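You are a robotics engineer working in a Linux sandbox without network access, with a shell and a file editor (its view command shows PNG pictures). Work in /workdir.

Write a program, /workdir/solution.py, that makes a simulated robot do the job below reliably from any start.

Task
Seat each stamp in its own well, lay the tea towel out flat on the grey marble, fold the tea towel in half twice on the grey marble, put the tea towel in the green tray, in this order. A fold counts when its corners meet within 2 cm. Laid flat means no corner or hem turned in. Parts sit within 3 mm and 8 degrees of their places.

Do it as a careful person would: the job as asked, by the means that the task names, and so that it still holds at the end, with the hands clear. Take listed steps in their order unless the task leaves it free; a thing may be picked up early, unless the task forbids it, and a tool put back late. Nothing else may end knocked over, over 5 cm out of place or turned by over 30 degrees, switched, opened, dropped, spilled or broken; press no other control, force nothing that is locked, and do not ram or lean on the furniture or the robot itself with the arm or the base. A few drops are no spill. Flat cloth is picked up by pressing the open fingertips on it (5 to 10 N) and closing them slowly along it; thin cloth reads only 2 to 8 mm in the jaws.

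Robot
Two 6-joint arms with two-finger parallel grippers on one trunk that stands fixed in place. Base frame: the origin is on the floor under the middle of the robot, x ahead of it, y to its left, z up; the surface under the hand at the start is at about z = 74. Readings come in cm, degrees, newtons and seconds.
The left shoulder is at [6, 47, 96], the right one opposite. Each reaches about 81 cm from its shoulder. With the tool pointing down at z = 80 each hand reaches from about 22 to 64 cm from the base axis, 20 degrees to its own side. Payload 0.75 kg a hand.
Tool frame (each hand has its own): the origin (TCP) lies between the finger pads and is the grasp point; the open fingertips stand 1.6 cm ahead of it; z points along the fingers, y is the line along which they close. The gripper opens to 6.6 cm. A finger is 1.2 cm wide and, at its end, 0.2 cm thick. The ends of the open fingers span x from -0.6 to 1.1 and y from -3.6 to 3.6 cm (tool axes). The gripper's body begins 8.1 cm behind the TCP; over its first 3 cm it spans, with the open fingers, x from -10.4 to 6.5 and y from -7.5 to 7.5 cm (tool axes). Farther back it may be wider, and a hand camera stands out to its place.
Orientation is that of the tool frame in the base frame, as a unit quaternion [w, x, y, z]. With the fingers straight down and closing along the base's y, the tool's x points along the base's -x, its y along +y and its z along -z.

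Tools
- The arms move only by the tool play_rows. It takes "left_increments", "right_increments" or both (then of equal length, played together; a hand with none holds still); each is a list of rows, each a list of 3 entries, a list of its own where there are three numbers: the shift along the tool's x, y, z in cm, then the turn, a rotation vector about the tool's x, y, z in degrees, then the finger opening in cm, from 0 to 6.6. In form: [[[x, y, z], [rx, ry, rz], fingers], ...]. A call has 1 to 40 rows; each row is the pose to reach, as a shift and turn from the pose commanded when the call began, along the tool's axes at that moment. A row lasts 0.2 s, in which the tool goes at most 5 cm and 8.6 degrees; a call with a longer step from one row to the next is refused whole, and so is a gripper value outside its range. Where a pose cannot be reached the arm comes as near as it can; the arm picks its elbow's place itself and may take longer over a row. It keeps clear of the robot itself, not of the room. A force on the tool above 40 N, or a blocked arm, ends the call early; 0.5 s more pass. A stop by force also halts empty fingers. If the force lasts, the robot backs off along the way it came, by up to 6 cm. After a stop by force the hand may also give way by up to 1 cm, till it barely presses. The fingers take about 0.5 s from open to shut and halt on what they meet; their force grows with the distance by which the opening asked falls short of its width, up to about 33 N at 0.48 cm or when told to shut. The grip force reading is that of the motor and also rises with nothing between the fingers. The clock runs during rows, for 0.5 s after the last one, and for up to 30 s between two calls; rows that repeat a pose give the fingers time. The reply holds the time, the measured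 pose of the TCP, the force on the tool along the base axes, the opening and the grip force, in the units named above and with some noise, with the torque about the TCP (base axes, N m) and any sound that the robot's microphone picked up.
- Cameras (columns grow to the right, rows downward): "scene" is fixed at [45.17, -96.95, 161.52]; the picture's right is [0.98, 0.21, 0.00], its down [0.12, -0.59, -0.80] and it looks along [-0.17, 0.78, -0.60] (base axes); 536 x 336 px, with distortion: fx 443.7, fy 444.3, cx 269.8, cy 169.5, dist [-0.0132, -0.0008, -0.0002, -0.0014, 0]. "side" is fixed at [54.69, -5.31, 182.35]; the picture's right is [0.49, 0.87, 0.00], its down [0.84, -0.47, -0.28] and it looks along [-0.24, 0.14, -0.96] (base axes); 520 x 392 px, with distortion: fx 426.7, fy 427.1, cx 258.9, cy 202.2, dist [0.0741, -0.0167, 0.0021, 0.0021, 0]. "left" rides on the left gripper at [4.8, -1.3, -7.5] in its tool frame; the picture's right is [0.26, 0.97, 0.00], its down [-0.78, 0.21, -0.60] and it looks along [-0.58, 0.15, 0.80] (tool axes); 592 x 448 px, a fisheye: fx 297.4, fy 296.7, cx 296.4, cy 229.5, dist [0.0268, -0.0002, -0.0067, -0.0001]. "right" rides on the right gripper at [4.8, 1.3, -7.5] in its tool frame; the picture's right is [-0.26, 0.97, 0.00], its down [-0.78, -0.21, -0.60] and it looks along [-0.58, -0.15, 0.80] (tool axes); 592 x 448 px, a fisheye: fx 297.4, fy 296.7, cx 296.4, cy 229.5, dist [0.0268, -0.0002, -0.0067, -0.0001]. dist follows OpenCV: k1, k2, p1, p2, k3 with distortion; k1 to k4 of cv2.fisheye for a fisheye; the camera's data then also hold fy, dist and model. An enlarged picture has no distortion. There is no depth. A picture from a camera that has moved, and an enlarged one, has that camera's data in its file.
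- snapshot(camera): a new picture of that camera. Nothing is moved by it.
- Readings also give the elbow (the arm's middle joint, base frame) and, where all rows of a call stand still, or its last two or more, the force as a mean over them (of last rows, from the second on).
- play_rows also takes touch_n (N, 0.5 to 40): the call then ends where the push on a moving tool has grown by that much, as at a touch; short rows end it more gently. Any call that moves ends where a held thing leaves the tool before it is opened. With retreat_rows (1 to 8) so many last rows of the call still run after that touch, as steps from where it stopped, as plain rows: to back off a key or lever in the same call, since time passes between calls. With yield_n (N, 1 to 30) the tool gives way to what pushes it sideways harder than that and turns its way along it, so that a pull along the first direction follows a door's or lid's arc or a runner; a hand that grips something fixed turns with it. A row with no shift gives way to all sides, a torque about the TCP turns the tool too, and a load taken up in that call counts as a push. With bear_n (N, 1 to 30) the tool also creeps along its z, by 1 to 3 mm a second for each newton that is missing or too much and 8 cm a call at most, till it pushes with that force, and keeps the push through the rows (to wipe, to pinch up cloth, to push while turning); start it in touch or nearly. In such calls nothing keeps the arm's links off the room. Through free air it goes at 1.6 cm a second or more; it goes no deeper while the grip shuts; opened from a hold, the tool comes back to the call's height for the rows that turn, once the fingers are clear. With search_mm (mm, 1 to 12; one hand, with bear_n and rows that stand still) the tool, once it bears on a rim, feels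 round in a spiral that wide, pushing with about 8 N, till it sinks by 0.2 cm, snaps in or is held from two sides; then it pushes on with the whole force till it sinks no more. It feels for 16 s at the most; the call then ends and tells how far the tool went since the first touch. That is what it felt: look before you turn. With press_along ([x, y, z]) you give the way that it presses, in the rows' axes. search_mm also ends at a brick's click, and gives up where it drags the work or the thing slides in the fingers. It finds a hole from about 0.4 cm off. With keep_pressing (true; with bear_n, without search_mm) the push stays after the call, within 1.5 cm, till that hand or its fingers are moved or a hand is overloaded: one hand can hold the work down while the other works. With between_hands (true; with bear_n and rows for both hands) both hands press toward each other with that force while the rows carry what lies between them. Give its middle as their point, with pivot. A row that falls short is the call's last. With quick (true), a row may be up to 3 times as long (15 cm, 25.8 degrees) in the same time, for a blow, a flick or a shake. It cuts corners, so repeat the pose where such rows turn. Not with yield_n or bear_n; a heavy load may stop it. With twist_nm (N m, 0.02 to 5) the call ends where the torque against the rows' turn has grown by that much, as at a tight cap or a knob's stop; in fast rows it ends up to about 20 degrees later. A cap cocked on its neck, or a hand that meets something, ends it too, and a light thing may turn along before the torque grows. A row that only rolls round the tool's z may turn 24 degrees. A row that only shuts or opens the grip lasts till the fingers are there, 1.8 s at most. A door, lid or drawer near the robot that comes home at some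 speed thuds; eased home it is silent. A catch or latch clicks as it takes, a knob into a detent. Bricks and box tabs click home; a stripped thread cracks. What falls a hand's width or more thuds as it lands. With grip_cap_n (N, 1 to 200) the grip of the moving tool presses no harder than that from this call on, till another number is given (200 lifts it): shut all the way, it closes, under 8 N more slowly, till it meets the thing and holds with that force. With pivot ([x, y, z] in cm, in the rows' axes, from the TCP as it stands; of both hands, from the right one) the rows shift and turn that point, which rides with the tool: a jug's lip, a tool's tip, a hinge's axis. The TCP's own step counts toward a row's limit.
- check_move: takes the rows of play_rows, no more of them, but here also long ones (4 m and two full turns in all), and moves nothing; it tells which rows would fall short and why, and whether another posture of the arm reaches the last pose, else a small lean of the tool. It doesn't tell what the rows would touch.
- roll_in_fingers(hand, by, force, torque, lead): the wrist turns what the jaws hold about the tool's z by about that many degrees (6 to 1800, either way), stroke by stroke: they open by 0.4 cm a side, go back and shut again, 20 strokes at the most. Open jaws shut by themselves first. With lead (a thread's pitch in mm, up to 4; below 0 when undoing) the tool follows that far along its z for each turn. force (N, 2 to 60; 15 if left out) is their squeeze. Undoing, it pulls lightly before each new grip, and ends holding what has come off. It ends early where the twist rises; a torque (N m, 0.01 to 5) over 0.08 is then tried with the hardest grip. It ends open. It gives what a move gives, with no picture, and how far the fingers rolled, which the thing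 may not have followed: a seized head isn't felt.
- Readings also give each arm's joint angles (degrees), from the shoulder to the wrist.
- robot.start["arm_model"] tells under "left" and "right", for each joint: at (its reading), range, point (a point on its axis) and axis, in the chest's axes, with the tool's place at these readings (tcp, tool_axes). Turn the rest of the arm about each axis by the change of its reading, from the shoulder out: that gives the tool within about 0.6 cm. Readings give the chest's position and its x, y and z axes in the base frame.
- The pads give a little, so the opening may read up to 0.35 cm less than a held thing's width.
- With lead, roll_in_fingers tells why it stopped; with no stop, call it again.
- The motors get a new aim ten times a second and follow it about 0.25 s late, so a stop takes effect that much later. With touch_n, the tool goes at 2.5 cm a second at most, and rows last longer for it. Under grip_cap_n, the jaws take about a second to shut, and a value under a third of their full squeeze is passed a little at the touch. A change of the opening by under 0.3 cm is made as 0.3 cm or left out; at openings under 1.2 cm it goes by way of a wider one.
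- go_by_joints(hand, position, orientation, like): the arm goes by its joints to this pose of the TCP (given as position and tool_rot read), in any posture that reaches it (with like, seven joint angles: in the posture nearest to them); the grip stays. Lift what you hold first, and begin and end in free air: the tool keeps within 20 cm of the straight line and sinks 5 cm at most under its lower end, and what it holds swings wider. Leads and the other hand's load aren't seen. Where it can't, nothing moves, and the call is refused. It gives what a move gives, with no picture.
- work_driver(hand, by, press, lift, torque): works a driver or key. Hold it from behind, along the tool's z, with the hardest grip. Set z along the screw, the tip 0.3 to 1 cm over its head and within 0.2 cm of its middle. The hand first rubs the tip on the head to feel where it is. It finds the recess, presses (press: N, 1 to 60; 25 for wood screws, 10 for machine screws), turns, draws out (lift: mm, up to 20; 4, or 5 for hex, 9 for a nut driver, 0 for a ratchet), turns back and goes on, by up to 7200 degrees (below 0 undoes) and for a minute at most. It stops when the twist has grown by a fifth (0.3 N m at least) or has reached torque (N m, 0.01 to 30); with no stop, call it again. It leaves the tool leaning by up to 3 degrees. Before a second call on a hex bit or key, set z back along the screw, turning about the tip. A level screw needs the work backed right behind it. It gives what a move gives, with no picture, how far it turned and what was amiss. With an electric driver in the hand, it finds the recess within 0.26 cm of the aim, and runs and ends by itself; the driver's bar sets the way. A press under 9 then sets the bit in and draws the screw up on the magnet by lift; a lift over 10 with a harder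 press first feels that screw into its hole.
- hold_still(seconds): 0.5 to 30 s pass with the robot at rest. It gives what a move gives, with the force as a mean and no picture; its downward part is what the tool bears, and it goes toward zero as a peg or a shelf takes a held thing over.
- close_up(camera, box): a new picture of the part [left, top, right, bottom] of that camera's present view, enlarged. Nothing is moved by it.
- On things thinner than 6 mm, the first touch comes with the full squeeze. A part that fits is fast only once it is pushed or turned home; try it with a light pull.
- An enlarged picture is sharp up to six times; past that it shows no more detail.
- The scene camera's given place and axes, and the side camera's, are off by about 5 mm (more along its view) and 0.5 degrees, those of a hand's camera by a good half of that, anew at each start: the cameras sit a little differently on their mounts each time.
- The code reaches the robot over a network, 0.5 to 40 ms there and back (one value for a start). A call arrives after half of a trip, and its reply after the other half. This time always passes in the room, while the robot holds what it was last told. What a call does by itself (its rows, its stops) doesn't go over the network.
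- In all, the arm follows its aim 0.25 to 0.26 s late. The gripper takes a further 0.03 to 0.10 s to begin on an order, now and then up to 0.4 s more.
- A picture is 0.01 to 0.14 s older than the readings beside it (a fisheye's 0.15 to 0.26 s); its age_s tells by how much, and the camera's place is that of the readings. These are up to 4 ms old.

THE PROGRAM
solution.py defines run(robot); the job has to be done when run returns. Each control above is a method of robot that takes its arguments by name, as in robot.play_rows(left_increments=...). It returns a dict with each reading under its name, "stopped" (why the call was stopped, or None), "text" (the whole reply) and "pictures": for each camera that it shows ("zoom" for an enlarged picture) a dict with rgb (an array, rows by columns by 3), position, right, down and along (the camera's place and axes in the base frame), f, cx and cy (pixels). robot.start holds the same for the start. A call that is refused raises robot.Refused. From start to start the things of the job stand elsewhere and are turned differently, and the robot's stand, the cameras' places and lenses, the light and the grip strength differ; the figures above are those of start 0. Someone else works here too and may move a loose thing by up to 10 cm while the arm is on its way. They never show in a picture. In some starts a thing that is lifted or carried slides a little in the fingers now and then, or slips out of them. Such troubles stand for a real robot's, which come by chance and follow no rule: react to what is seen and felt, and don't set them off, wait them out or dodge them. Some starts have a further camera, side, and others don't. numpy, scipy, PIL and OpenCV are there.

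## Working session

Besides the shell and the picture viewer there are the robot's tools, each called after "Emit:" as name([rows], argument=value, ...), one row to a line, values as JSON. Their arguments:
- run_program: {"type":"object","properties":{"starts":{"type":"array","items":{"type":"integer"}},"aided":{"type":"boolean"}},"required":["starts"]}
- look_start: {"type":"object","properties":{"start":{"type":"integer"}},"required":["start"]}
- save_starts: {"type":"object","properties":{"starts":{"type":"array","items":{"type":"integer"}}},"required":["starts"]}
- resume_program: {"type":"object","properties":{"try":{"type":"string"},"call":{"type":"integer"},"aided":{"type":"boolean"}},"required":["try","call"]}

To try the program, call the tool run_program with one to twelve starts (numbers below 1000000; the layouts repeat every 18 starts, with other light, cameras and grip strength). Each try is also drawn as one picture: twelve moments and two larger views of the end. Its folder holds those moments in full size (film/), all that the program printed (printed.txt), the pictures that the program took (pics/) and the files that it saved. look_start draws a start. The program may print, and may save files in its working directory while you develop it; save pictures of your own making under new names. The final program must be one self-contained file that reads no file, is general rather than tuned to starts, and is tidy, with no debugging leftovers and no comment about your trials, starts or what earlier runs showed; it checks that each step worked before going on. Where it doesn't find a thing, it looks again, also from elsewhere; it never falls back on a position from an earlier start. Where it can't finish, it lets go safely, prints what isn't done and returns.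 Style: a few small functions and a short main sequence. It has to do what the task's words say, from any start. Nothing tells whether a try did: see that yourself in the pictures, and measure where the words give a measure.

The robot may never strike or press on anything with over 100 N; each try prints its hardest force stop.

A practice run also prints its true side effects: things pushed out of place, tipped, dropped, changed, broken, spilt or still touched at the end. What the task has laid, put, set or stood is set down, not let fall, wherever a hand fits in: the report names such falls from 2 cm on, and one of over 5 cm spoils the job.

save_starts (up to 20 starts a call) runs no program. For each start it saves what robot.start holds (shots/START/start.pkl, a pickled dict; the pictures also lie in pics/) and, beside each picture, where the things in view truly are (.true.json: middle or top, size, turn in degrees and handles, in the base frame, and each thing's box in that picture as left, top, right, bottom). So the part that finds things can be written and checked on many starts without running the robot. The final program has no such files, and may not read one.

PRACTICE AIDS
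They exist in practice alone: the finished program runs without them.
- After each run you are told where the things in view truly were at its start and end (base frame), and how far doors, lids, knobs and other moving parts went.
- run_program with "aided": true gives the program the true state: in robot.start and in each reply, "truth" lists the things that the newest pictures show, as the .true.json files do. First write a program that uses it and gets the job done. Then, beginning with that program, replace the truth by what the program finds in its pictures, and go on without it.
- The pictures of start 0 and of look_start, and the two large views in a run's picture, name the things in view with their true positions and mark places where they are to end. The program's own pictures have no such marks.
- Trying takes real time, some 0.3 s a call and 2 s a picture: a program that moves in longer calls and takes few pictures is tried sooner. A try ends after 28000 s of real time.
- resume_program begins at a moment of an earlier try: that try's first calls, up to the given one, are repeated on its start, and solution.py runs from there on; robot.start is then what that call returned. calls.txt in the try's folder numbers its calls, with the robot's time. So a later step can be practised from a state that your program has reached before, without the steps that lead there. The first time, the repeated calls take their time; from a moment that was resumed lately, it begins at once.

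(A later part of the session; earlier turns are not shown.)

```bash
cd /workdir; cat dev/src/a_core.py
```

```text
"""Seat the biscuit stamps, then spread, fold and put away the tea towel.

Lengths are in cm, angles in degrees, and places in the robot's base frame.
"""
import itertools
from collections import namedtuple

import cv2
import numpy as np
from scipy import ndimage
from scipy.optimize import least_squares, minimize
from scipy.spatial.transform import Rotation as Rot

TABLE = 74.0
HANDS = ("left", "right")
OTHER = {"left": "right", "right": "left"}
SIGN = {"left": -1, "right": 1}
SHOULDER = {"left": np.array([6.0, 47, 96]), "right": np.array([6.0, -47, 96])}
UPPER_ARM, FOREARM, HAND, CRANK = 30.58, 30.0, 19.97, 11.25
LIMITS = np.array([[-175, 175], [-104, 70], [CRANK + 26, 178], [-175, 175], [-105, 126], [-175, 175]])
FINGERTIP = 1.65
OPEN = 6.6


class Trouble(Exception):
    """A step did not work out."""


# ---------------------------------------------------------------- geometry

def vec(*values):
    return np.array(values, float)


def unit(v):
    return np.asarray(v, float) / max(np.linalg.norm(v), 1e-9)


def norm(v):
    return np.linalg.norm(v, axis=-1)


def wrap(angle, period=360):
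    return (angle + period / 2) % period - period / 2


def bearing(v):
    return np.degrees(np.arctan2(v[1], v[0]))


def way(angle):
    return vec(np.cos(np.radians(angle)), np.sin(np.radians(angle)))


def at(point, z):
    return vec(point[0], point[1], z)


def rz(angle):
    return Rot.from_rotvec([0, 0, np.radians(angle)])


def ry(angle):
    return Rot.from_rotvec([0, np.radians(angle), 0])


def tool(yaw, lean=0, toward=None):
    """Fingers down with the camera looking along yaw, then tipped by lean to point toward a bearing."""
    toward = yaw if toward is None else toward
    return rz(toward) * ry(-lean) * rz(yaw - toward) * ry(180)


def heading(hand, point):
    return bearing(np.asarray(point)[:2] - SHOULDER[hand][:2])


def forward(hand, q):
    """Pose of the tool for six joint angles."""
    s = SIGN[hand]
    base = rz(s * q[0])
    fore = base * ry(q[1] + q[2])
    turn = fore * rz(s * q[3]) * ry(q[4]) * rz(s * q[5])
    elbow = SHOULDER[hand] + (base * ry(q[1] + CRANK)).apply([0, 0, UPPER_ARM])
    return elbow + fore.apply([0, 0, FOREARM]) + turn.apply([0, 0, HAND]), turn


def inverse(hand, point, turn, near=None):
    """Joint angles for a pose of the tool, with the wrist as near to a given posture as it can be."""
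    s = SIGN[hand]
    wrist = point - turn.apply([0, 0, HAND]) - SHOULDER[hand]
    span, swing = norm(wrist), bearing(wrist)
    tip = np.degrees(np.arctan2(norm(wrist[:2]), wrist[2]))
    inner, outer = (np.degrees(np.arccos(np.clip((a * a + span * span - b * b) / (2 * a * span), -1, 1)))
                    for a, b in ((UPPER_ARM, FOREARM), (FOREARM, UPPER_ARM)))
    rest = (rz(swing) * ry(tip + outer)).inv() * turn
    along = rest.apply([0, 0, 1])
    roll, bend = bearing(along), np.degrees(np.arccos(np.clip(along[2], -1, 1)))
    postures = []
    for r, b in ((roll, bend), (wrap(roll + 180), -bend)):
        spin = bearing(((rz(r) * ry(b)).inv() * rest).apply([1, 0, 0]))
        postures.append(vec(s * swing, tip - inner - CRANK, inner + outer + CRANK, s * r, b, s * spin))
    return min(postures, key=lambda q: abs(q[3]) if near is None else np.abs(q - near)[3:].sum())


def room(hand, point, turn):
    """How many degrees the tightest joint has left at this pose."""
    q = inverse(hand, point, turn)
    return min((q - LIMITS[:, 0]).min(), (LIMITS[:, 1] - q).min())


def upright(hand, point, yaw=None, least=0):
    """The most upright turn of the tool with which the hand reaches the point."""
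    toward = heading(hand, point)
    turns = [tool(toward if yaw is None else yaw, lean, toward) for lean in np.arange(least, 120, 2)]
    return next((turn for turn in turns if room(hand, point, turn) >= 5), turns[0])


def droop(q, sense):
    """How far short of their commands friction and weight leave joints that last moved in this sense."""
    levers = np.sin(np.radians([q[1] + CRANK, q[1] + q[2], q[1] + q[2] + q[4]]))
    rising = vec(-0.16, 0.7 * levers[0] - 0.2, -0.15, -0.06, -0.15, -0.22)
    falling = vec(0.16, 0.25 + levers @ [1.65, 1.2, 0.3], 0.75, 0.06, 0.3, 0.22)
    return (rising + falling + sense * (rising - falling)) / 2


# ---------------------------------------------------------------- the robot

class Arms:
    """The robot, driven by the true poses of its tools rather than by the motors' readings."""

    def __init__(self, robot):
        self.robot, self.read = robot, dict(robot.start)
        self.error = {h: np.zeros(12) for h in HANDS}
        self.grip = {h: OPEN for h in HANDS}
        self.sense = {h: np.zeros(6) for h in HANDS}
        self.sent, self.aim, self.moving = {}, {}, False
        for hand in HANDS:
            self.forget_aim(hand)

    def motor_pose(self, hand):
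        w, x, y, z = self.read[hand + "_tool_rot"]
        return vec(*self.read[hand + "_position"]), Rot.from_quat([x, y, z, w])

    def motor_joints(self, hand):
        return inverse(hand, *self.motor_pose(hand), np.delete(self.read[hand + "_joint angles"], 2))

    def joints(self, hand):
        return self.motor_joints(hand) + self.error[hand][:6]

    def pose(self, hand):
        return forward(hand, self.joints(hand))

    def goal(self, hand):
        return forward(hand, self.aim[hand])

    def gap(self, hand):
        return self.read[hand + "_finger_gap"]

    def forget_aim(self, hand):
        """The robot has dropped its command for the place where the hand now is."""
        self.sent[hand], self.aim[hand] = self.motor_joints(hand), self.joints(hand)

    def recover_aim(self, hand):
        """Tell the robot's present command from where the hand hangs after a move through free air."""
        self.aim[hand] = self.joints(hand)
        self.sent[hand] = self.motor_joints(hand) - droop(self.aim[hand], self.sense[hand])

    def call(self, control, **arguments):
        reply = getattr(self.robot, control)(**arguments)
        self.read.update(reply)
        self.moving = control != "hold_still"
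        return reply

    def wait(self, seconds=0.5):
        self.call("hold_still", seconds=seconds)

    def command(self, hand, q, before):
        """Motor angles that bring the joints from before to q."""
        change = q - before
        self.sense[hand] = np.where(np.abs(change) > 0.02, np.sign(change), self.sense[hand])
        return q - self.error[hand][:6] - droop(q, self.sense[hand])

    def send(self, rows, **options):
        """Play rows of motor angles and opening. False if the robot stopped early."""
        table = {h: np.vstack([np.r_[self.sent[h], self.grip[h]], rows[h]]) for h in rows}
        parts, pace = 1, 3 if options.get("quick") else 1
        for hand, t in table.items():
            poses = [forward(hand, q) for q in t]
            steps = [max(norm(b[0] - a[0]) / 4.4, np.degrees((a[1].inv() * b[1]).magnitude()) / 7.6) for a, b in zip(poses, poses[1:])]
            parts = np.maximum(parts, np.maximum(steps, np.abs(np.diff(t, axis=0)).max(1) / 15) / pace)
        ticks = np.r_[0, np.cumsum(np.ceil(parts))]
        for first in np.arange(0, ticks[-1], 40):
            now = np.arange(first + 1, min(first + 40, ticks[-1]) + 1)
            increments = {}
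            for hand, t in table.items():
                origin, axes = forward(hand, self.sent[hand])
                increments[hand + "_increments"] = played = []
                for row in np.transpose([np.interp(now, ticks, column) for column in t.T]):
                    point, turn = forward(hand, row)
                    played.append([axes.inv().apply(point - origin).tolist(),
                                   np.degrees((axes.inv() * turn).as_rotvec()).tolist(), float(np.clip(row[6], 0, OPEN))])
                self.sent[hand], self.grip[hand] = row[:6], row[6]
            reply = self.call("play_rows", **increments, **options)
            cut = bool(reply["stopped"]) or "out of reach" in reply["text"]
            if cut or "bear_n" in options:
                for hand in rows:
                    self.forget_aim(hand)
            if cut:
                return False
        return True

    def follow(self, paths, step=2.5, **options):
        """Take the hands together along straight lines through (point, turn, opening); None keeps a value."""
        last = {h: (*self.goal(h), self.grip[h]) for h in paths}
        rows = {h: [] for h in paths}
        for stage in zip(*paths.values()):
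            ends = {h: [old if new is None else new for new, old in zip(stop, last[h])] for h, stop in zip(paths, stage)}
            swings = {h: (last[h][1].inv() * ends[h][1]).as_rotvec() for h in paths}
            count = int(np.ceil(max(max(norm(ends[h][0] - last[h][0]) / step, np.degrees(norm(swings[h])) / max(7, 1.6 * step), 0.5)
                                    for h in paths)))
            for hand, share in itertools.product(paths, np.arange(1, count + 1) / count):
                (p0, turn, g0), (p1, _, g1) = last[hand], ends[hand]
                q = inverse(hand, p0 + share * (p1 - p0), turn * Rot.from_rotvec(share * swings[hand]), self.aim[hand])
                rows[hand].append(np.r_[self.command(hand, q, self.aim[hand]), g0 + share * (g1 - g0)])
                self.aim[hand] = q
            last = ends
        return self.send(rows, **options)

    def move(self, hand, point=None, turn=None, grip=None, **options):
        return self.follow({hand: [(point, turn, grip)]}, **options)

    def shift(self, hand, by, **options):
        return self.move(hand, self.goal(hand)[0] + by, **options)

    def fingers(self, hand, *openings, **options):
        return self.send({hand: [np.r_[self.sent[hand], g] for g in openings]}, **options)

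    def jump(self, hand, point, turn):
        """Go through free air by the joints, which also changes the arm's posture where needed."""
        q = inverse(hand, point, turn)
        motors = self.command(hand, q, self.joints(hand))
        position, axes = forward(hand, motors)
        try:
            reply = self.call("go_by_joints", hand=hand, position=position.tolist(),
                              orientation=np.roll(axes.as_quat(), 1).tolist(), like=np.insert(motors, 2, 0).tolist())
        except self.robot.Refused:
            return self.move(hand, point, turn)
        self.sent[hand], self.aim[hand] = motors, q
        if reply["stopped"]:
            self.forget_aim(hand)
        return not reply["stopped"]

    def sink(self, hand, point, give=0.55):
        """Go down to a point in stages. False if the hand is held up on the way."""
        start = self.goal(hand)[0]
        stages = max(1, int(np.ceil(norm(point - start) / 1.8)))
        for share in np.arange(1, stages + 1) / stages:
            if not self.move(hand, start + share * (point - start), step=0.7) or self.pose(hand)[0][2] > self.goal(hand)[0][2] + give:
                return False
        return True

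    def lower_onto(self, hand, point, turn, within=0.05, tries=3):
        """Come down to a point from just above it, anew and corrected until the hand is really there."""
        aim, back = point, at(0.6 * way(heading(hand, point) + 135), 1.6)
        for _ in range(tries):
            if not self.follow({hand: [(aim + back, turn, None), (aim + back / 3, None, None), (aim, None, None)]}, step=0.9):
                return False
            miss = point - self.pose(hand)[0]
            if norm(miss * [1, 1, 0.2]) < within:
                break
            aim = aim + 0.8 * miss
        return True

    def park(self, hand):
        point = vec(26, -58 * SIGN[hand], 104)
        self.jump(hand, point, upright(hand, point))

    def look(self, hand, around=None):
        """A picture from a hand's camera, with its true place; enlarged to the given points, if any."""
        if self.moving:
            self.wait()
        if around is None:
            picture = self.robot.snapshot(camera=hand)["pictures"][hand]
        else:
            spots = project(self.camera(hand), around)
            size = vec(*self.robot.start["pictures"][hand]["rgb"].shape[1::-1])
            box = np.r_[np.clip(spots.min(0), 0, size - 40), np.clip(spots.max(0), 40, size)]
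            picture = self.robot.close_up(camera=hand, box=box.tolist())["pictures"]["zoom"]
        return corrected(dict(picture, rgb=brightened(picture["rgb"])), hand, self.motor_joints(hand), self.error[hand])

    def camera(self, hand):
        """Where the hand's camera now is, without taking a picture."""
        first = Arms(self.robot).motor_pose(hand)
        picture = carried(self.robot.start["pictures"][hand], first, self.motor_pose(hand))
        return corrected(picture, hand, self.motor_joints(hand), self.error[hand])


# ---------------------------------------------------------------- cameras

def brightened(rgb):
    """The picture as it is, or smoothed and scaled up if the camera gave it far too little light."""
    level = np.percentile(rgb, 75)
    return rgb if level > 70 else np.uint8(np.minimum(cv2.GaussianBlur(np.float32(rgb), (0, 0), 1) * 160 / max(level, 1), 255))


def carried(camera, old, new):
    """The camera after the frame that it rides on has gone from one pose to another."""
    turn = new[1] * old[1].inv()
    axes = {name: turn.apply(vec(*camera[name])) for name in ("right", "down", "along")}
    return dict(camera, position=new[0] + turn.apply(camera["position"] - old[0]), **axes)


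def corrected(camera, hand, q, error):
    """A hand camera's true place, given the errors of the six joints and of its mount."""
    point, turn = forward(hand, q + error[:6])
    true = point + turn.apply(error[6:9]), turn * Rot.from_rotvec(np.radians(error[9:]))
    return carried(camera, forward(hand, q), true)


def project(camera, points):
    """Pixels at which points show."""
    offset = np.asarray(points, float) - camera["position"]
    x, y, z = (offset @ camera[name] for name in ("right", "down", "along"))
    k = camera.get("dist")
    if camera.get("model") == "fisheye":
        r = np.hypot(x, y) + 1e-9
        t = np.minimum(np.arctan2(r, z), 1.4)
        bent = t * np.polyval([*k[::-1], 1], t * t) / r
        u, v = x * bent, y * bent
    else:
        u, v = x / np.maximum(z, 1e-3), y / np.maximum(z, 1e-3)
        if k is not None:
            r2 = np.minimum(u * u + v * v, 1)
            g = np.polyval([k[4], k[1], k[0], 1], r2)
            u, v = u * g + 2 * k[2] * u * v + k[3] * (r2 + 2 * u * u), v * g + k[2] * (r2 + 2 * v * v) + 2 * k[3] * u * v
    return np.stack([camera["f"] * u + camera["cx"], camera.get("fy", camera["f"]) * v + camera["cy"]], -1)


def grid(low, high, z, scale):
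    """Points of a level plane: rows run along x and columns along y, scale to the cm."""
    x, y = np.meshgrid(np.arange(low[0], high[0], 1 / scale), np.arange(low[1], high[1], 1 / scale), indexing="ij")
    return np.dstack([x, y, np.full_like(x, z)])


def redraw(camera, points):
    """The colours that the picture shows at a grid of points; black outside of it."""
    spots = project(camera, points).astype(np.float32)
    return cv2.remap(np.asarray(camera["rgb"]), spots[..., 0], spots[..., 1], cv2.INTER_LINEAR)


def blueness(rgb):
    return np.log((rgb[..., 2] + 8.0) / (rgb[..., 0] + 8.0))


# ---------------------------------------------------------------- calibration

CALIBRATION_VIEWS = [(32, 4, 93, 0, 0), (42, 10, 94, 85, 0), (50, 5, 96, 0, 30),
                     (44, 9, 90, -85, 10), (36, 12, 101, 40, 0), (46, 0, 92, -40, 20)]


def table_marks(picture):
    """Distinct spots in the grain of the worktop: their places and their looks."""
    centre = picture["position"]
    points = grid(centre - 30, centre + 30, TABLE, 8)
    rgb = redraw(picture, points)
    grey = np.log(rgb.mean(2, dtype=np.float32) + 10)
    grain = np.uint8(np.clip(128 + 700 * (cv2.GaussianBlur(grey, (0, 0), 1) - cv2.GaussianBlur(grey, (0, 0), 10)), 0, 255))
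    plain = (rgb.min(2) > 40) & (np.abs(blueness(rgb)) < 0.7) & (norm((points - centre)[..., :2]) < 1.7 * (centre[2] - TABLE))
    sift = cv2.SIFT_create(1500, contrastThreshold=0.015)
    found = sift.detect(grain, cv2.erode(np.uint8(plain), np.ones((13, 13))))
    marks, looks = sift.compute(grain, [cv2.KeyPoint(*spot, size, 0, 0, octave)
                                        for spot, size, octave in {(m.pt, m.size, m.octave) for m in found}])
    return points[0, 0] + np.reshape([[m.pt[1] / 8, m.pt[0] / 8, 0] for m in marks], (-1, 3)), looks


def same_marks(first, second):
    """Places of the marks that two pictures share."""
    (here, a), (there, b) = first, second
    if min(len(here), len(there)) < 5:
        return here[:0], there[:0]
    unlike = (a * a).sum(1)[:, None] + (b * b).sum(1) - 2 * a @ b.T
    unlike[norm(here[:, None] - there) > 7] = 1e9
    best, two = unlike.argmin(1), np.partition(unlike, 1, axis=1)
    sure = (two[:, 0] < 0.55 * two[:, 1]) & (two[:, 1] < 1e9) & (unlike.argmin(0)[best] == np.arange(len(best)))
    return here[sure], there[best[sure]]


def fit_errors(views):
    """Joint and mount errors of both arms that make all views agree, and how many marks then do."""
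    pairs = [(i, j, *same_marks(views[i][3], views[j][3])) for i, j in itertools.combinations(range(len(views)), 2)]
    spread = np.tile([1.5, 1, 1, 4, 2, 4] + [0.3] * 6, 2)

    def misses(errors):
        seen = [(picture, corrected(picture, hand, q, errors.reshape(2, 12)[HANDS.index(hand)])) for hand, q, picture, _ in views]
        turns = [np.linalg.solve(*([c["right"], c["down"], c["along"]] for c in pair)) for pair in seen]

        def on_table(i, marks):
            rays, eye = (marks - seen[i][0]["position"]) @ turns[i], seen[i][1]["position"]
            return eye[:2] + rays[:, :2] * (TABLE - eye[2]) / rays[:, 2:]
        return np.vstack([on_table(i, a) - on_table(j, b) for i, j, a, b in pairs])

    errors = np.zeros(24)
    for tolerance in (3, 1.5, 0.7, 0.3, 0.15, 0.1, 0.1):
        trust = 1 / np.sqrt(1 + (norm(misses(errors)) / tolerance) ** 2)[:, None]
        errors = least_squares(lambda e: np.r_[(trust * misses(e)).ravel(), 0.3 * e / spread], errors, max_nfev=3).x
    return errors.reshape(2, 12), int((norm(misses(errors)) < 0.25).sum())


def calibrate(arms):
    """Learn how the tools truly stand, from views of the worktop in varied postures."""
    views = []
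    arms.park("right")
    for extra in (0, 8):
        for hand in HANDS:
            for x, y, z, spin, lean in CALIBRATION_VIEWS:
                point = vec(x, -SIGN[hand] * (y + extra) + 8, z + extra / 2)
                arms.jump(hand, point, upright(hand, point, heading(hand, point) + spin, lean))
                picture = arms.look(hand)
                views.append((hand, arms.motor_joints(hand), picture, table_marks(picture)))
            arms.park(hand)
        errors, agreeing = fit_errors(views)
        if agreeing > 300:
            arms.error = dict(zip(HANDS, errors))
            for hand in HANDS:
                arms.aim[hand] = arms.joints(hand)
            return [corrected(picture, hand, q, arms.error[hand]) for hand, q, picture, _ in views]
    raise Trouble("the hand cameras could not be calibrated")
```

```bash
cd /workdir; cat dev/src/e_cloth.py
```

```text
# ---------------------------------------------------------------- handling cloth

TIPS = vec(0.25, 0, FINGERTIP)
INWARD = {"left": -90, "right": 90}
INSET = 1.2
OVER_BODY = 11
BLUE_LENGTH = LENGTH - WHITE_STRIPE
SPAN = BLUE_LENGTH - 2 * INSET


def box(middle, half):
    return np.array([at(middle + np.multiply(half, signs), TABLE) for signs in itertools.product((-1, 0, 1), repeat=2)])


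def out_of_view(arms, hand, pose, points):
    """By how many pixels points would lie outside of the picture or behind the fingertips, with the tool at this pose."""
    camera = carried(arms.camera(hand), arms.pose(hand), pose)
    tips = project(camera, pose[0] + pose[1].apply([[1.1, -3.3, FINGERTIP], [1.1, 3.3, FINGERTIP]]))
    spots = project(camera, points)
    return max(0, -3 * spots.min(), (spots[:, 1] - np.polyval(np.polyfit(*tips.T, 1), spots[:, 0])).max())


def overlook(arms, hand, points, yaw=0):
    """A picture of these points, from as low and as nearly overhead as will show them best."""
    centre, yaw, views = points.mean(0)[:2], yaw + 15 * SIGN[hand], []
    for height, back in itertools.product(range(87, 130, 5), range(-2, 24, 3)):
        place = at(centre - back * way(yaw) - max(height - 93, 0) / 2.5 * way(heading(hand, centre)), height)
        turn = upright(hand, place, yaw)
        if room(hand, place, turn) >= 5 and place[0] > 10:
            views.append((out_of_view(arms, hand, (place, turn), points), place, turn))
            if views[-1][0] == 0:
                break
    if not views:
        raise Trouble("there is no place to look from")
    arms.fingers(hand, OPEN)
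    arms.jump(hand, *min(views, key=lambda view: view[0])[1:])
    return arms.look(hand, points)


def find_tray(arms, near):
    for offset in ((0, 0), (0, 0), (0, 14), (0, -16), (0, -32)):
        seen = see_tray(overlook(arms, "left", box(near + offset, TRAY / 2 + 3), -90))
        if seen and np.abs(seen[1] - TRAY).max() < 1.5:
            return seen[0], seen[2]
        near = seen[0] if seen else near
    raise Trouble("the green tray was not found")


class Site:
    """Where the marble and the tray are, and the stretch of marble that the tray leaves free."""

    def __init__(self, arms):
        arms.park("right")
        sightings = []
        for y in (15, 30, 0, -15):
            sightings.append(see_marble(overlook(arms, "left", box(vec(41, y), MARBLE / 2 + 2))))
            self.marble, contrast = max(sightings, key=lambda seen: seen[1])
            if contrast > 0.12:
                break
        self.tray, self.tray_turn = find_tray(arms, self.marble + [0, 32])
        self.edge = self.marble[0] - MARBLE[0] / 2 - 2
        self.low = self.marble[1] - MARBLE[1] / 2
        rim = placed(box(vec(0, 0), TRAY / 2 - [1, 0]), np.r_[self.tray, 0, self.tray_turn, 0, 0])[:, 1].min()
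        self.middle = min(self.low + LENGTH / 2 + 1.3, (self.low + rim) / 2)

    def off_tray(self, places):
        """How far outside of the tray's rim places are."""
        return (np.abs((places - self.tray) @ np.transpose([way(self.tray_turn), way(self.tray_turn + 90)])) - TRAY / 2).max(-1)

    def is_open(self, spot):
        """Whether the fingers can come down on the worktop here."""
        return spot[0] > self.edge + 5.6 and spot[1] > self.low + 0.3 and self.off_tray(spot) > 1


def survey(arms, site, beyond=0.5):
    """The towel as it lies on the marble, and up to some cm beyond that on the board."""
    if not holds_cloth(arms, "right"):
        arms.park("right")
    pictures = [overlook(arms, "left", box(site.marble + [side * 10.5, -beyond / 2], (10.5, (MARBLE[1] + beyond) / 2 + 1))) for side in (-1, 1)]
    return Towel(pictures, site.marble - MARBLE / 2 - [6, beyond], site.marble + MARBLE / 2 + 6)


def tips_at(hand, point, yaw=None, lean=0):
    """The stop of a path that has the fingertips at a point."""
    turn = upright(hand, point + [0, 0, FINGERTIP], yaw, lean)
    return point - turn.apply(TIPS), turn, None


def tips_of(pose):
    return pose[0] + pose[1].apply(TIPS)


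def yaw_of(turn):
    """The yaw that a tool would have if it were set upright."""
    x, y, _, _ = turn.as_quat()
    return wrap(2 * np.degrees(np.arctan2(-x, y)))


def lean_of(arms, hand):
    return np.degrees(np.arccos(min(-arms.goal(hand)[1].apply([0, 0, 1])[2], 1)))


def carry(arms, paths, step=2.0, **options):
    """Follow paths with cloth in the hands."""
    if not arms.follow(paths, step, **options):
        raise Trouble("the arms were held up")
    if not all(holds_cloth(arms, hand) for hand in paths):
        raise Trouble("the towel slipped out of the fingers")


def holds_cloth(arms, hand):
    return arms.grip[hand] == 0 and arms.gap(hand) > 0.07


def pinch_turn(hand, spot, yaw, towards, least=0, most=40):
    """The most upright turn, leaning toward one of these bearings, with which the fingertips reach a spot."""
    turns = (tool(yaw, lean, toward) for lean in np.arange(least, most + 1, 2) for toward in towards)
    return next((turn for turn in turns if room(hand, at(spot, TABLE) - turn.apply(TIPS), turn) >= 4), None)


def press_level(arms, hand, width, press, wait):
    """Bear down with the open fingers, and roll the hand until their tips stand equally low."""
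    arms.fingers(hand, *[width] * wait, **press)
    for _ in range(3):
        point, turn = arms.motor_pose(hand)
        tilt = arms.pose(hand)[1].apply([0, 1, 0])[2] - np.radians(ROLL[0]) * SIGN[hand]
        if abs(tilt) < 0.003:
            break
        q = inverse(hand, point, turn * Rot.from_rotvec([tilt, 0, 0]), arms.sent[hand])
        arms.send({hand: [np.r_[q, width]] * 2}, **press)


def pinch(arms, hand, spot, turn, width, force=6, astride=0):
    """Press the open fingertips on the cloth and close them along it. Unless they are to stand astride something
    so many cm high, they come down shut and open at the bottom, which pushes overhanging folds aside."""
    point = at(spot - 0.3 * way(heading(hand, spot)), TABLE + 0.6 + astride) - turn.apply(TIPS)
    over = point + [0, 0, 5]
    high = at(over, max(arms.goal(hand)[0][2], over[2]))
    coming = turn if room(hand, high, turn) >= 3 else upright(hand, high, yaw_of(turn))
    arms.follow({hand: [(high, coming, width if astride else 0.6), (over, turn, None)]})
    if not arms.sink(hand, point, 1.3 + astride):
        raise Trouble("the fingers met something beside the towel")
    arms.fingers(hand, width, width)
    press = dict(bear_n=force, press_along=turn.inv().apply([0, 0, -1]).tolist())
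    press_level(arms, hand, width, press, 5 + round(4 * astride))
    for _ in range(3):
        if arms.fingers(hand, arms.gap(hand) * 2 / 3, arms.gap(hand) / 3, 0, 0, **press):
            break
    arms.grip[hand] = 0


def lift(arms, hand, by=3):
    """Raise the pinched cloth a little. False if the hand comes up empty."""
    arms.shift(hand, vec(0, 0, by), step=1)
    for either in HANDS:
        arms.recover_aim(either)
    return holds_cloth(arms, hand)


def let_go(arms, *hands, ahead=(0, 0)):
    """Open the fingers and draw them off the cloth, over the edge that they held."""
    def stop(hand, by, lean):
        return tips_at(hand, tips_of(arms.goal(hand)) + by, yaw_of(arms.goal(hand)[1]), lean)[:2]
    arms.follow({hand: [(None, None, 2.0)] * 3 + [(*stop(hand, at(ahead, 1.2), lean_of(arms, hand)), None)] for hand in hands}, step=0.8)
    arms.follow({hand: [(*stop(hand, vec(0, -3 * SIGN[hand], 8), 10), OPEN)] for hand in hands})


def set_down(arms, site):
    """Lower whatever the hands still hold onto the marble, and open them."""
    holding = [hand for hand in HANDS if holds_cloth(arms, hand)]
    for hand in HANDS:
        if hand not in holding:
            arms.follow({hand: [(None, None, 3.0), (at(arms.goal(hand)[0], max(arms.goal(hand)[0][2], 88)), None, OPEN)]})
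            arms.park(hand)
    if holding:
        places = {"left": vec(38, site.middle + 8), "right": vec(34, site.low + 10)}
        arms.follow({hand: [tips_at(hand, at(places[hand], z), INWARD[hand]) for z in (100, TABLE + 5)] for hand in holding})
        let_go(arms, *holding)


# ---------------------------------------------------------------- spreading the towel

def long_hem_grip(corner, width):
    """Spot and yaw for fingers that close across the long hem at a corner."""
    return corner.place + INSET * corner.along + (width / 2 - 0.5) * corner.across, bearing(corner.along)


def short_hem_grip(corner, width):
    """The same across the short hem, which needs only a narrow strip to lie free."""
    return corner.place + (width / 2 - 0.7) * corner.along + 0.95 * corner.across, bearing(corner.across) - 10


def reach_for(site, hand, spot, yaw):
    """Spot and turn for a pinch; None if that is out of reach."""
    yaw = heading(hand, spot) + np.clip(wrap(yaw - heading(hand, spot)), -167, 167)
    turn = pinch_turn(hand, spot, yaw, [yaw, yaw + 180])
    return (spot, turn) if turn is not None and site.is_open(spot) else None


def take_corner(arms, site, hand, near, reach, suits, grip=long_hem_grip):
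    """Pick up the best corner that a close look shows within some cm of a place; gives it, or None."""
    for width in (3.4, 4.2, 5.0):
        for _ in range(3):
            picture = view_from_above(arms, hand, near, 89 + reach / 2, 0, box(near, reach + 6))
            corners = [c for c in Towel([picture], near - reach - 8, near + reach + 8).corners()
                       if c.score > 0.4 and norm(c.place - near) < reach and suits(c) and reach_for(site, hand, *grip(c, width))]
            if not corners:
                return None
            corner, centred = corners[0], norm(corners[0].place - near) < 4
            near, reach = corner.place, 5
            if centred:
                break
        pinch(arms, hand, *reach_for(site, hand, *grip(corner, width)), width, force=2 * width)
        if lift(arms, hand) and arms.gap(hand) > 0.16:
            return corner
        arms.fingers(hand, OPEN)
    return None


def take_first_corner(arms, site, towel):
    """Pick the towel up with the left hand by a corner from which the short hem runs to the left of the long one."""
    def suits(corner):
        return corner.score > 0.5 and corner.sense > 0
    heaped = len(towel.places) < 0.35 * LENGTH * WIDTH * SCALE ** 2
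    leads = [(1.1 if heaped else 0.6, towel.outline[site.off_tray(towel.outline).argmax()])]
    leads += [corner[:2] for corner in towel.corners() if suits(corner)]
    places = [place for _, place in sorted(leads, key=lambda lead: -lead[0]) if norm(place - SHOULDER["left"][:2]) < 70][:3]
    return any(take_corner(arms, site, "left", place, 7, suits, short_hem_grip) for place in places)


def take_fold(arms, site, towel, hand, nearness):
    """Pinch the heaped towel as near to something as the hand can."""
    inner = towel.points[cv2.erode(np.uint8(towel.shape), disc(2)) > 0][::7, :2]
    for spot in inner[np.argsort(nearness(inner))][:300]:
        grip = site.off_tray(spot) > 3 and reach_for(site, hand, spot, heading(hand, spot))
        if grip:
            arms.jump(hand, *tips_at(hand, at(spot, TABLE + 14))[:2])
            pinch(arms, hand, *grip, 5.5, force=10, astride=1.4)
            return lift(arms, hand)
    return False


def pull_off_tray(arms, site, towel):
    """Hold the tray down while the right hand draws the towel off its rim. False if that hand cannot get hold of it."""
    arms.park("left")
    if not take_fold(arms, site, towel, "right", lambda places: norm(places - SHOULDER["right"][:2])):
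        return False
    floor = at(site.tray - 3 * way(site.tray_turn + 90), TRAY_FLOOR)
    arms.fingers("left", 0)
    arms.jump("left", *tips_at("left", floor + [0, 0, 10])[:2])
    arms.follow({"left": [tips_at("left", floor + [0, 0, z]) for z in (2, 0.2)]}, step=1.2)
    arms.fingers("left", *[0] * 6, bear_n=12, keep_pressing=True)
    carry(arms, {"right": [tips_at("right", vec(site.edge + x, site.low + y, TABLE + 5)) for x, y in ((11, 5), (8, -14))]})
    arms.shift("left", vec(0, 0, 12))
    arms.park("left")
    carry(arms, {"right": [tips_at("right", vec(site.edge + x, site.low + y, TABLE + z)) for x, y, z in ((10, -4, 14), (18, 14, 12), (22, 9, 2))]})
    let_go(arms, "right")
    return True


def trail(arms, site, spin=-42):
    """The left hand lets the towel hang, and draws its lower end up over the worktop's edge; gives about where that end lies."""
    start = vec(site.edge - 2.5, np.clip(site.low + 3, -8, -2))
    here, turn = arms.goal("left")
    before = wrap(yaw_of(turn) - heading("left", here))

    def held(place, z, share=1):
        return tips_at("left", at(place, TABLE + z), heading("left", place) + before + share * (spin - before))
    arms.park("right")
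    rise = [held(here, z, 0) for z in (22, 40) if TABLE + z > here[2]]
    carry(arms, {"left": rise + [held(start + [out, 0], 54, share) for out, share in ((12, 0), (5, 0.5), (0, 1))]}, step=3)
    arms.wait(1)
    carry(arms, {"left": [held(start + offset, z) for offset, z in (((0, 0), 45), ((12, 5.6), 42), ((34.5, 28), 31))]})
    return start + [13, 10]


def shake_out(arms, site, towel):
    """Lift the heap straight up by any fold, and lay it down trailing, which brings out a corner."""
    if not take_fold(arms, site, towel, "left", site.off_tray):
        raise Trouble("the towel could not be picked up")
    trail(arms, site, 0)
    carry(arms, {"left": [tips_at("left", vec(48, site.middle + 6, TABLE + 4), INWARD["left"])]})
    let_go(arms, "left")


def take_tip(arms, site, near):
    """The right hand pinches the towel a little inside of the tip that trails farthest behind the left hand."""
    for width in (3.4, 4.4, 5.4):
        picture = view_from_above(arms, "right", near, 95, 0, box(near, 19))
        towel = Towel([picture], np.maximum(near - 21, [0, site.low - 0.5]), near + 21)
        near = towel.outline[norm(towel.outline - arms.goal("left")[0][:2]).argmax()]
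        inward = unit(towel.places[norm(towel.places - near) < 8].mean(0) - near)
        grips = (reach_for(site, "right", spot, heading("right", spot)) for spot in near + np.outer((4.6, 6, 7.5), inward))
        grip = next(filter(None, grips), None)
        if grip:
            pinch(arms, "right", *grip, width, force=2 * width, astride=0.3)
            if lift(arms, "right"):
                return
            arms.fingers("right", OPEN)
    raise Trouble("the trailing tip of the towel was not caught")


def stretch(arms, right, most, yaws):
    """Hang the towel between the hands and part them until it is taut; gives their distance then."""
    def apart(pose):
        return norm(tips_of(pose("left")) - tips_of(pose("right")))

    def halfway(hand):
        point, turn = arms.goal(hand)
        return tips_at(hand, at((point + ends[hand]) / 2, TABLE + 24), yaws[hand] + wrap(yaw_of(turn) - yaws[hand]) / 2)
    first = np.clip(apart(arms.pose) - 1, 26, most - 5)
    ends = {"right": right, "left": right + [0, first, 0]}
    carry(arms, {hand: [halfway(hand), tips_at(hand, ends[hand], yaws[hand])] for hand in HANDS})
    lags = []
    for span in np.linspace(first, most, int((most - first) / 1.4) + 2)[1:]:
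        carry(arms, {"left": [tips_at("left", right + [0, span, 0], yaws["left"])], "right": [(None, None, None)]})
        lags.append(span - apart(arms.pose))
        if lags[-1] > min(lags) + 0.8:
            break
    return apart(arms.pose)


def over_edge(depth, reach):
    """Distances from the worktop's edge, and heights, that draw cloth hanging so deep up over that edge."""
    return [(4, depth + 3), (-4, depth + 2), (-4, max(depth - 3.5, OVER_BODY)), (3, max(depth - 6, OVER_BODY)), (reach - 10, 4.4), (reach, 1.4)]


def carry_edge(arms, site, right, span, path, yaws, **options):
    """Take what is stretched between the hands along distances from the worktop's edge, heights and perhaps leans."""
    def stop(hand, x, z, lean=0):
        place = vec(site.edge + x, right + span * (hand == "left"))
        return tips_at(hand, at(place, TABLE + max(z, 3.6 * (site.off_tray(place) < 2))), yaws[hand], lean)
    carry(arms, {hand: [stop(hand, *stage) for stage in path] for hand in HANDS}, **options)


def take_long_edge(arms, site):
    """Lay the towel down double along a diagonal; the left hand keeps its corner, and the right takes the tip of the upper flap.
    False, with both hands empty, if that tip is not the other end of the long edge."""
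    def suits(corner):
        chord = kept - corner.place
        return corner.score > 0.55 and corner.sense < 0 and 36 < norm(chord) < 46 and corner.along @ unit(chord) > 0.8
    take_tip(arms, site, trail(arms, site))
    right, yaws = site.low + 3, {"left": -60, "right": 90}
    span = stretch(arms, vec(site.edge + 8, right, TABLE + 33), 45.5, yaws) - 0.6
    carry_edge(arms, site, right, span, over_edge(23.5, 33.5), yaws)
    let_go(arms, "right")
    kept = tips_of(arms.goal("left"))[:2]
    near = kept + 42 * way(-122)
    towel = Towel([overlook(arms, "right", box(near + [9, 6], 16), 30)], np.maximum(near - 12, [0, site.low - 0.5]), near + 28)
    tip = next(filter(suits, towel.corners()), None)
    on_top = tip and abs(towel.stripe_way(kept - [6, 24], tip.across, 5) @ tip.across) > 0.8
    if on_top and take_corner(arms, site, "right", tip.place, 5, suits):
        return True
    let_go(arms, "left")
    return False


def long_edge(site, towel):
    """Two corners with a whole long edge between them, if the hands can reach them."""
    corners = [corner for corner in towel.corners() if corner.score > 0.6]
    edges = []
    for left, right in itertools.permutations(corners, 2):
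        edge, chord = {"right": right, "left": left}, left.place - right.place
        if (abs(norm(chord) - BLUE_LENGTH) < 2.5 and chord[1] > 20 and min(right.along @ unit(chord), -left.along @ unit(chord)) > 0.9
                and right.sense != left.sense and all(reach_for(site, hand, *long_hem_grip(edge[hand], 3.4)) for hand in HANDS)):
            edges.append(edge)
    return max(edges, key=lambda edge: min(corner.score for corner in edge.values()), default=None)


def lay_flat(arms, site, outward, yaws):
    """Lay the towel down by the long edge that the hands hold, with the same face up as where they took it.
    Toward the robot that takes a brisk pull, so that the lower hem trails when it lands."""
    right = site.middle - LENGTH / 2 + INSET
    span = stretch(arms, vec(site.edge + (8 if outward else 30), right, TABLE + 33), SPAN + 0.3, yaws) - 0.6
    if outward:
        carry_edge(arms, site, right, span, over_edge(26.5, 35), yaws)
    else:
        carry_edge(arms, site, right + 1.1, span, [(41, 33, 52)], yaws, step=1.2)
        arms.wait(1.5)
        carry_edge(arms, site, right + 1.1, span, [(34.5, 30, 42), (28, 25.5, 32), (21, 18, 20), (14.5, 9.5, 8)], yaws, step=14, quick=True)
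        carry_edge(arms, site, right, span, [(7.9, 1.5)], yaws)
    let_go(arms, *HANDS, ahead=(2 if outward else -1.5, 0))


def open_further(arms, site, towel):
    """Do what brings the towel nearer to lying flat."""
    edge = long_edge(site, towel)
    if edge:
        if not all(take_corner(arms, site, hand, corner.place, 4, lambda seen: seen.sense == corner.sense) for hand, corner in edge.items()):
            raise Trouble("the corners of the towel were not caught")
        lay_flat(arms, site, edge["right"].sense > 0, INWARD)
    elif not take_first_corner(arms, site, towel):
        shake_out(arms, site, towel)
    elif take_long_edge(arms, site):
        lay_flat(arms, site, False, {"left": -10, "right": 90})


def spread(arms, site):
    """Lay the towel out flat; gives how it then lies."""
    for attempt in range(ROUNDS[0] + 1):
        towel = survey(arms, site)
        if towel.misfit(BLUE_LENGTH, WIDTH) < 1.5:
            return towel
        if attempt == ROUNDS[0]:
            raise Trouble("the towel could not be laid flat")
        try:
            if attempt > 0 or site.off_tray(towel.places).min() > -0.5 or not pull_off_tray(arms, site, towel):
                open_further(arms, site, towel)
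        except Trouble as trouble:
            print(f"{trouble}; starting anew")
            set_down(arms, site)


ROUNDS = [2]
FORCE = [7]
ROLL = [0]
BIAS = [0.1]
HOOK = [lambda tag: None]
```

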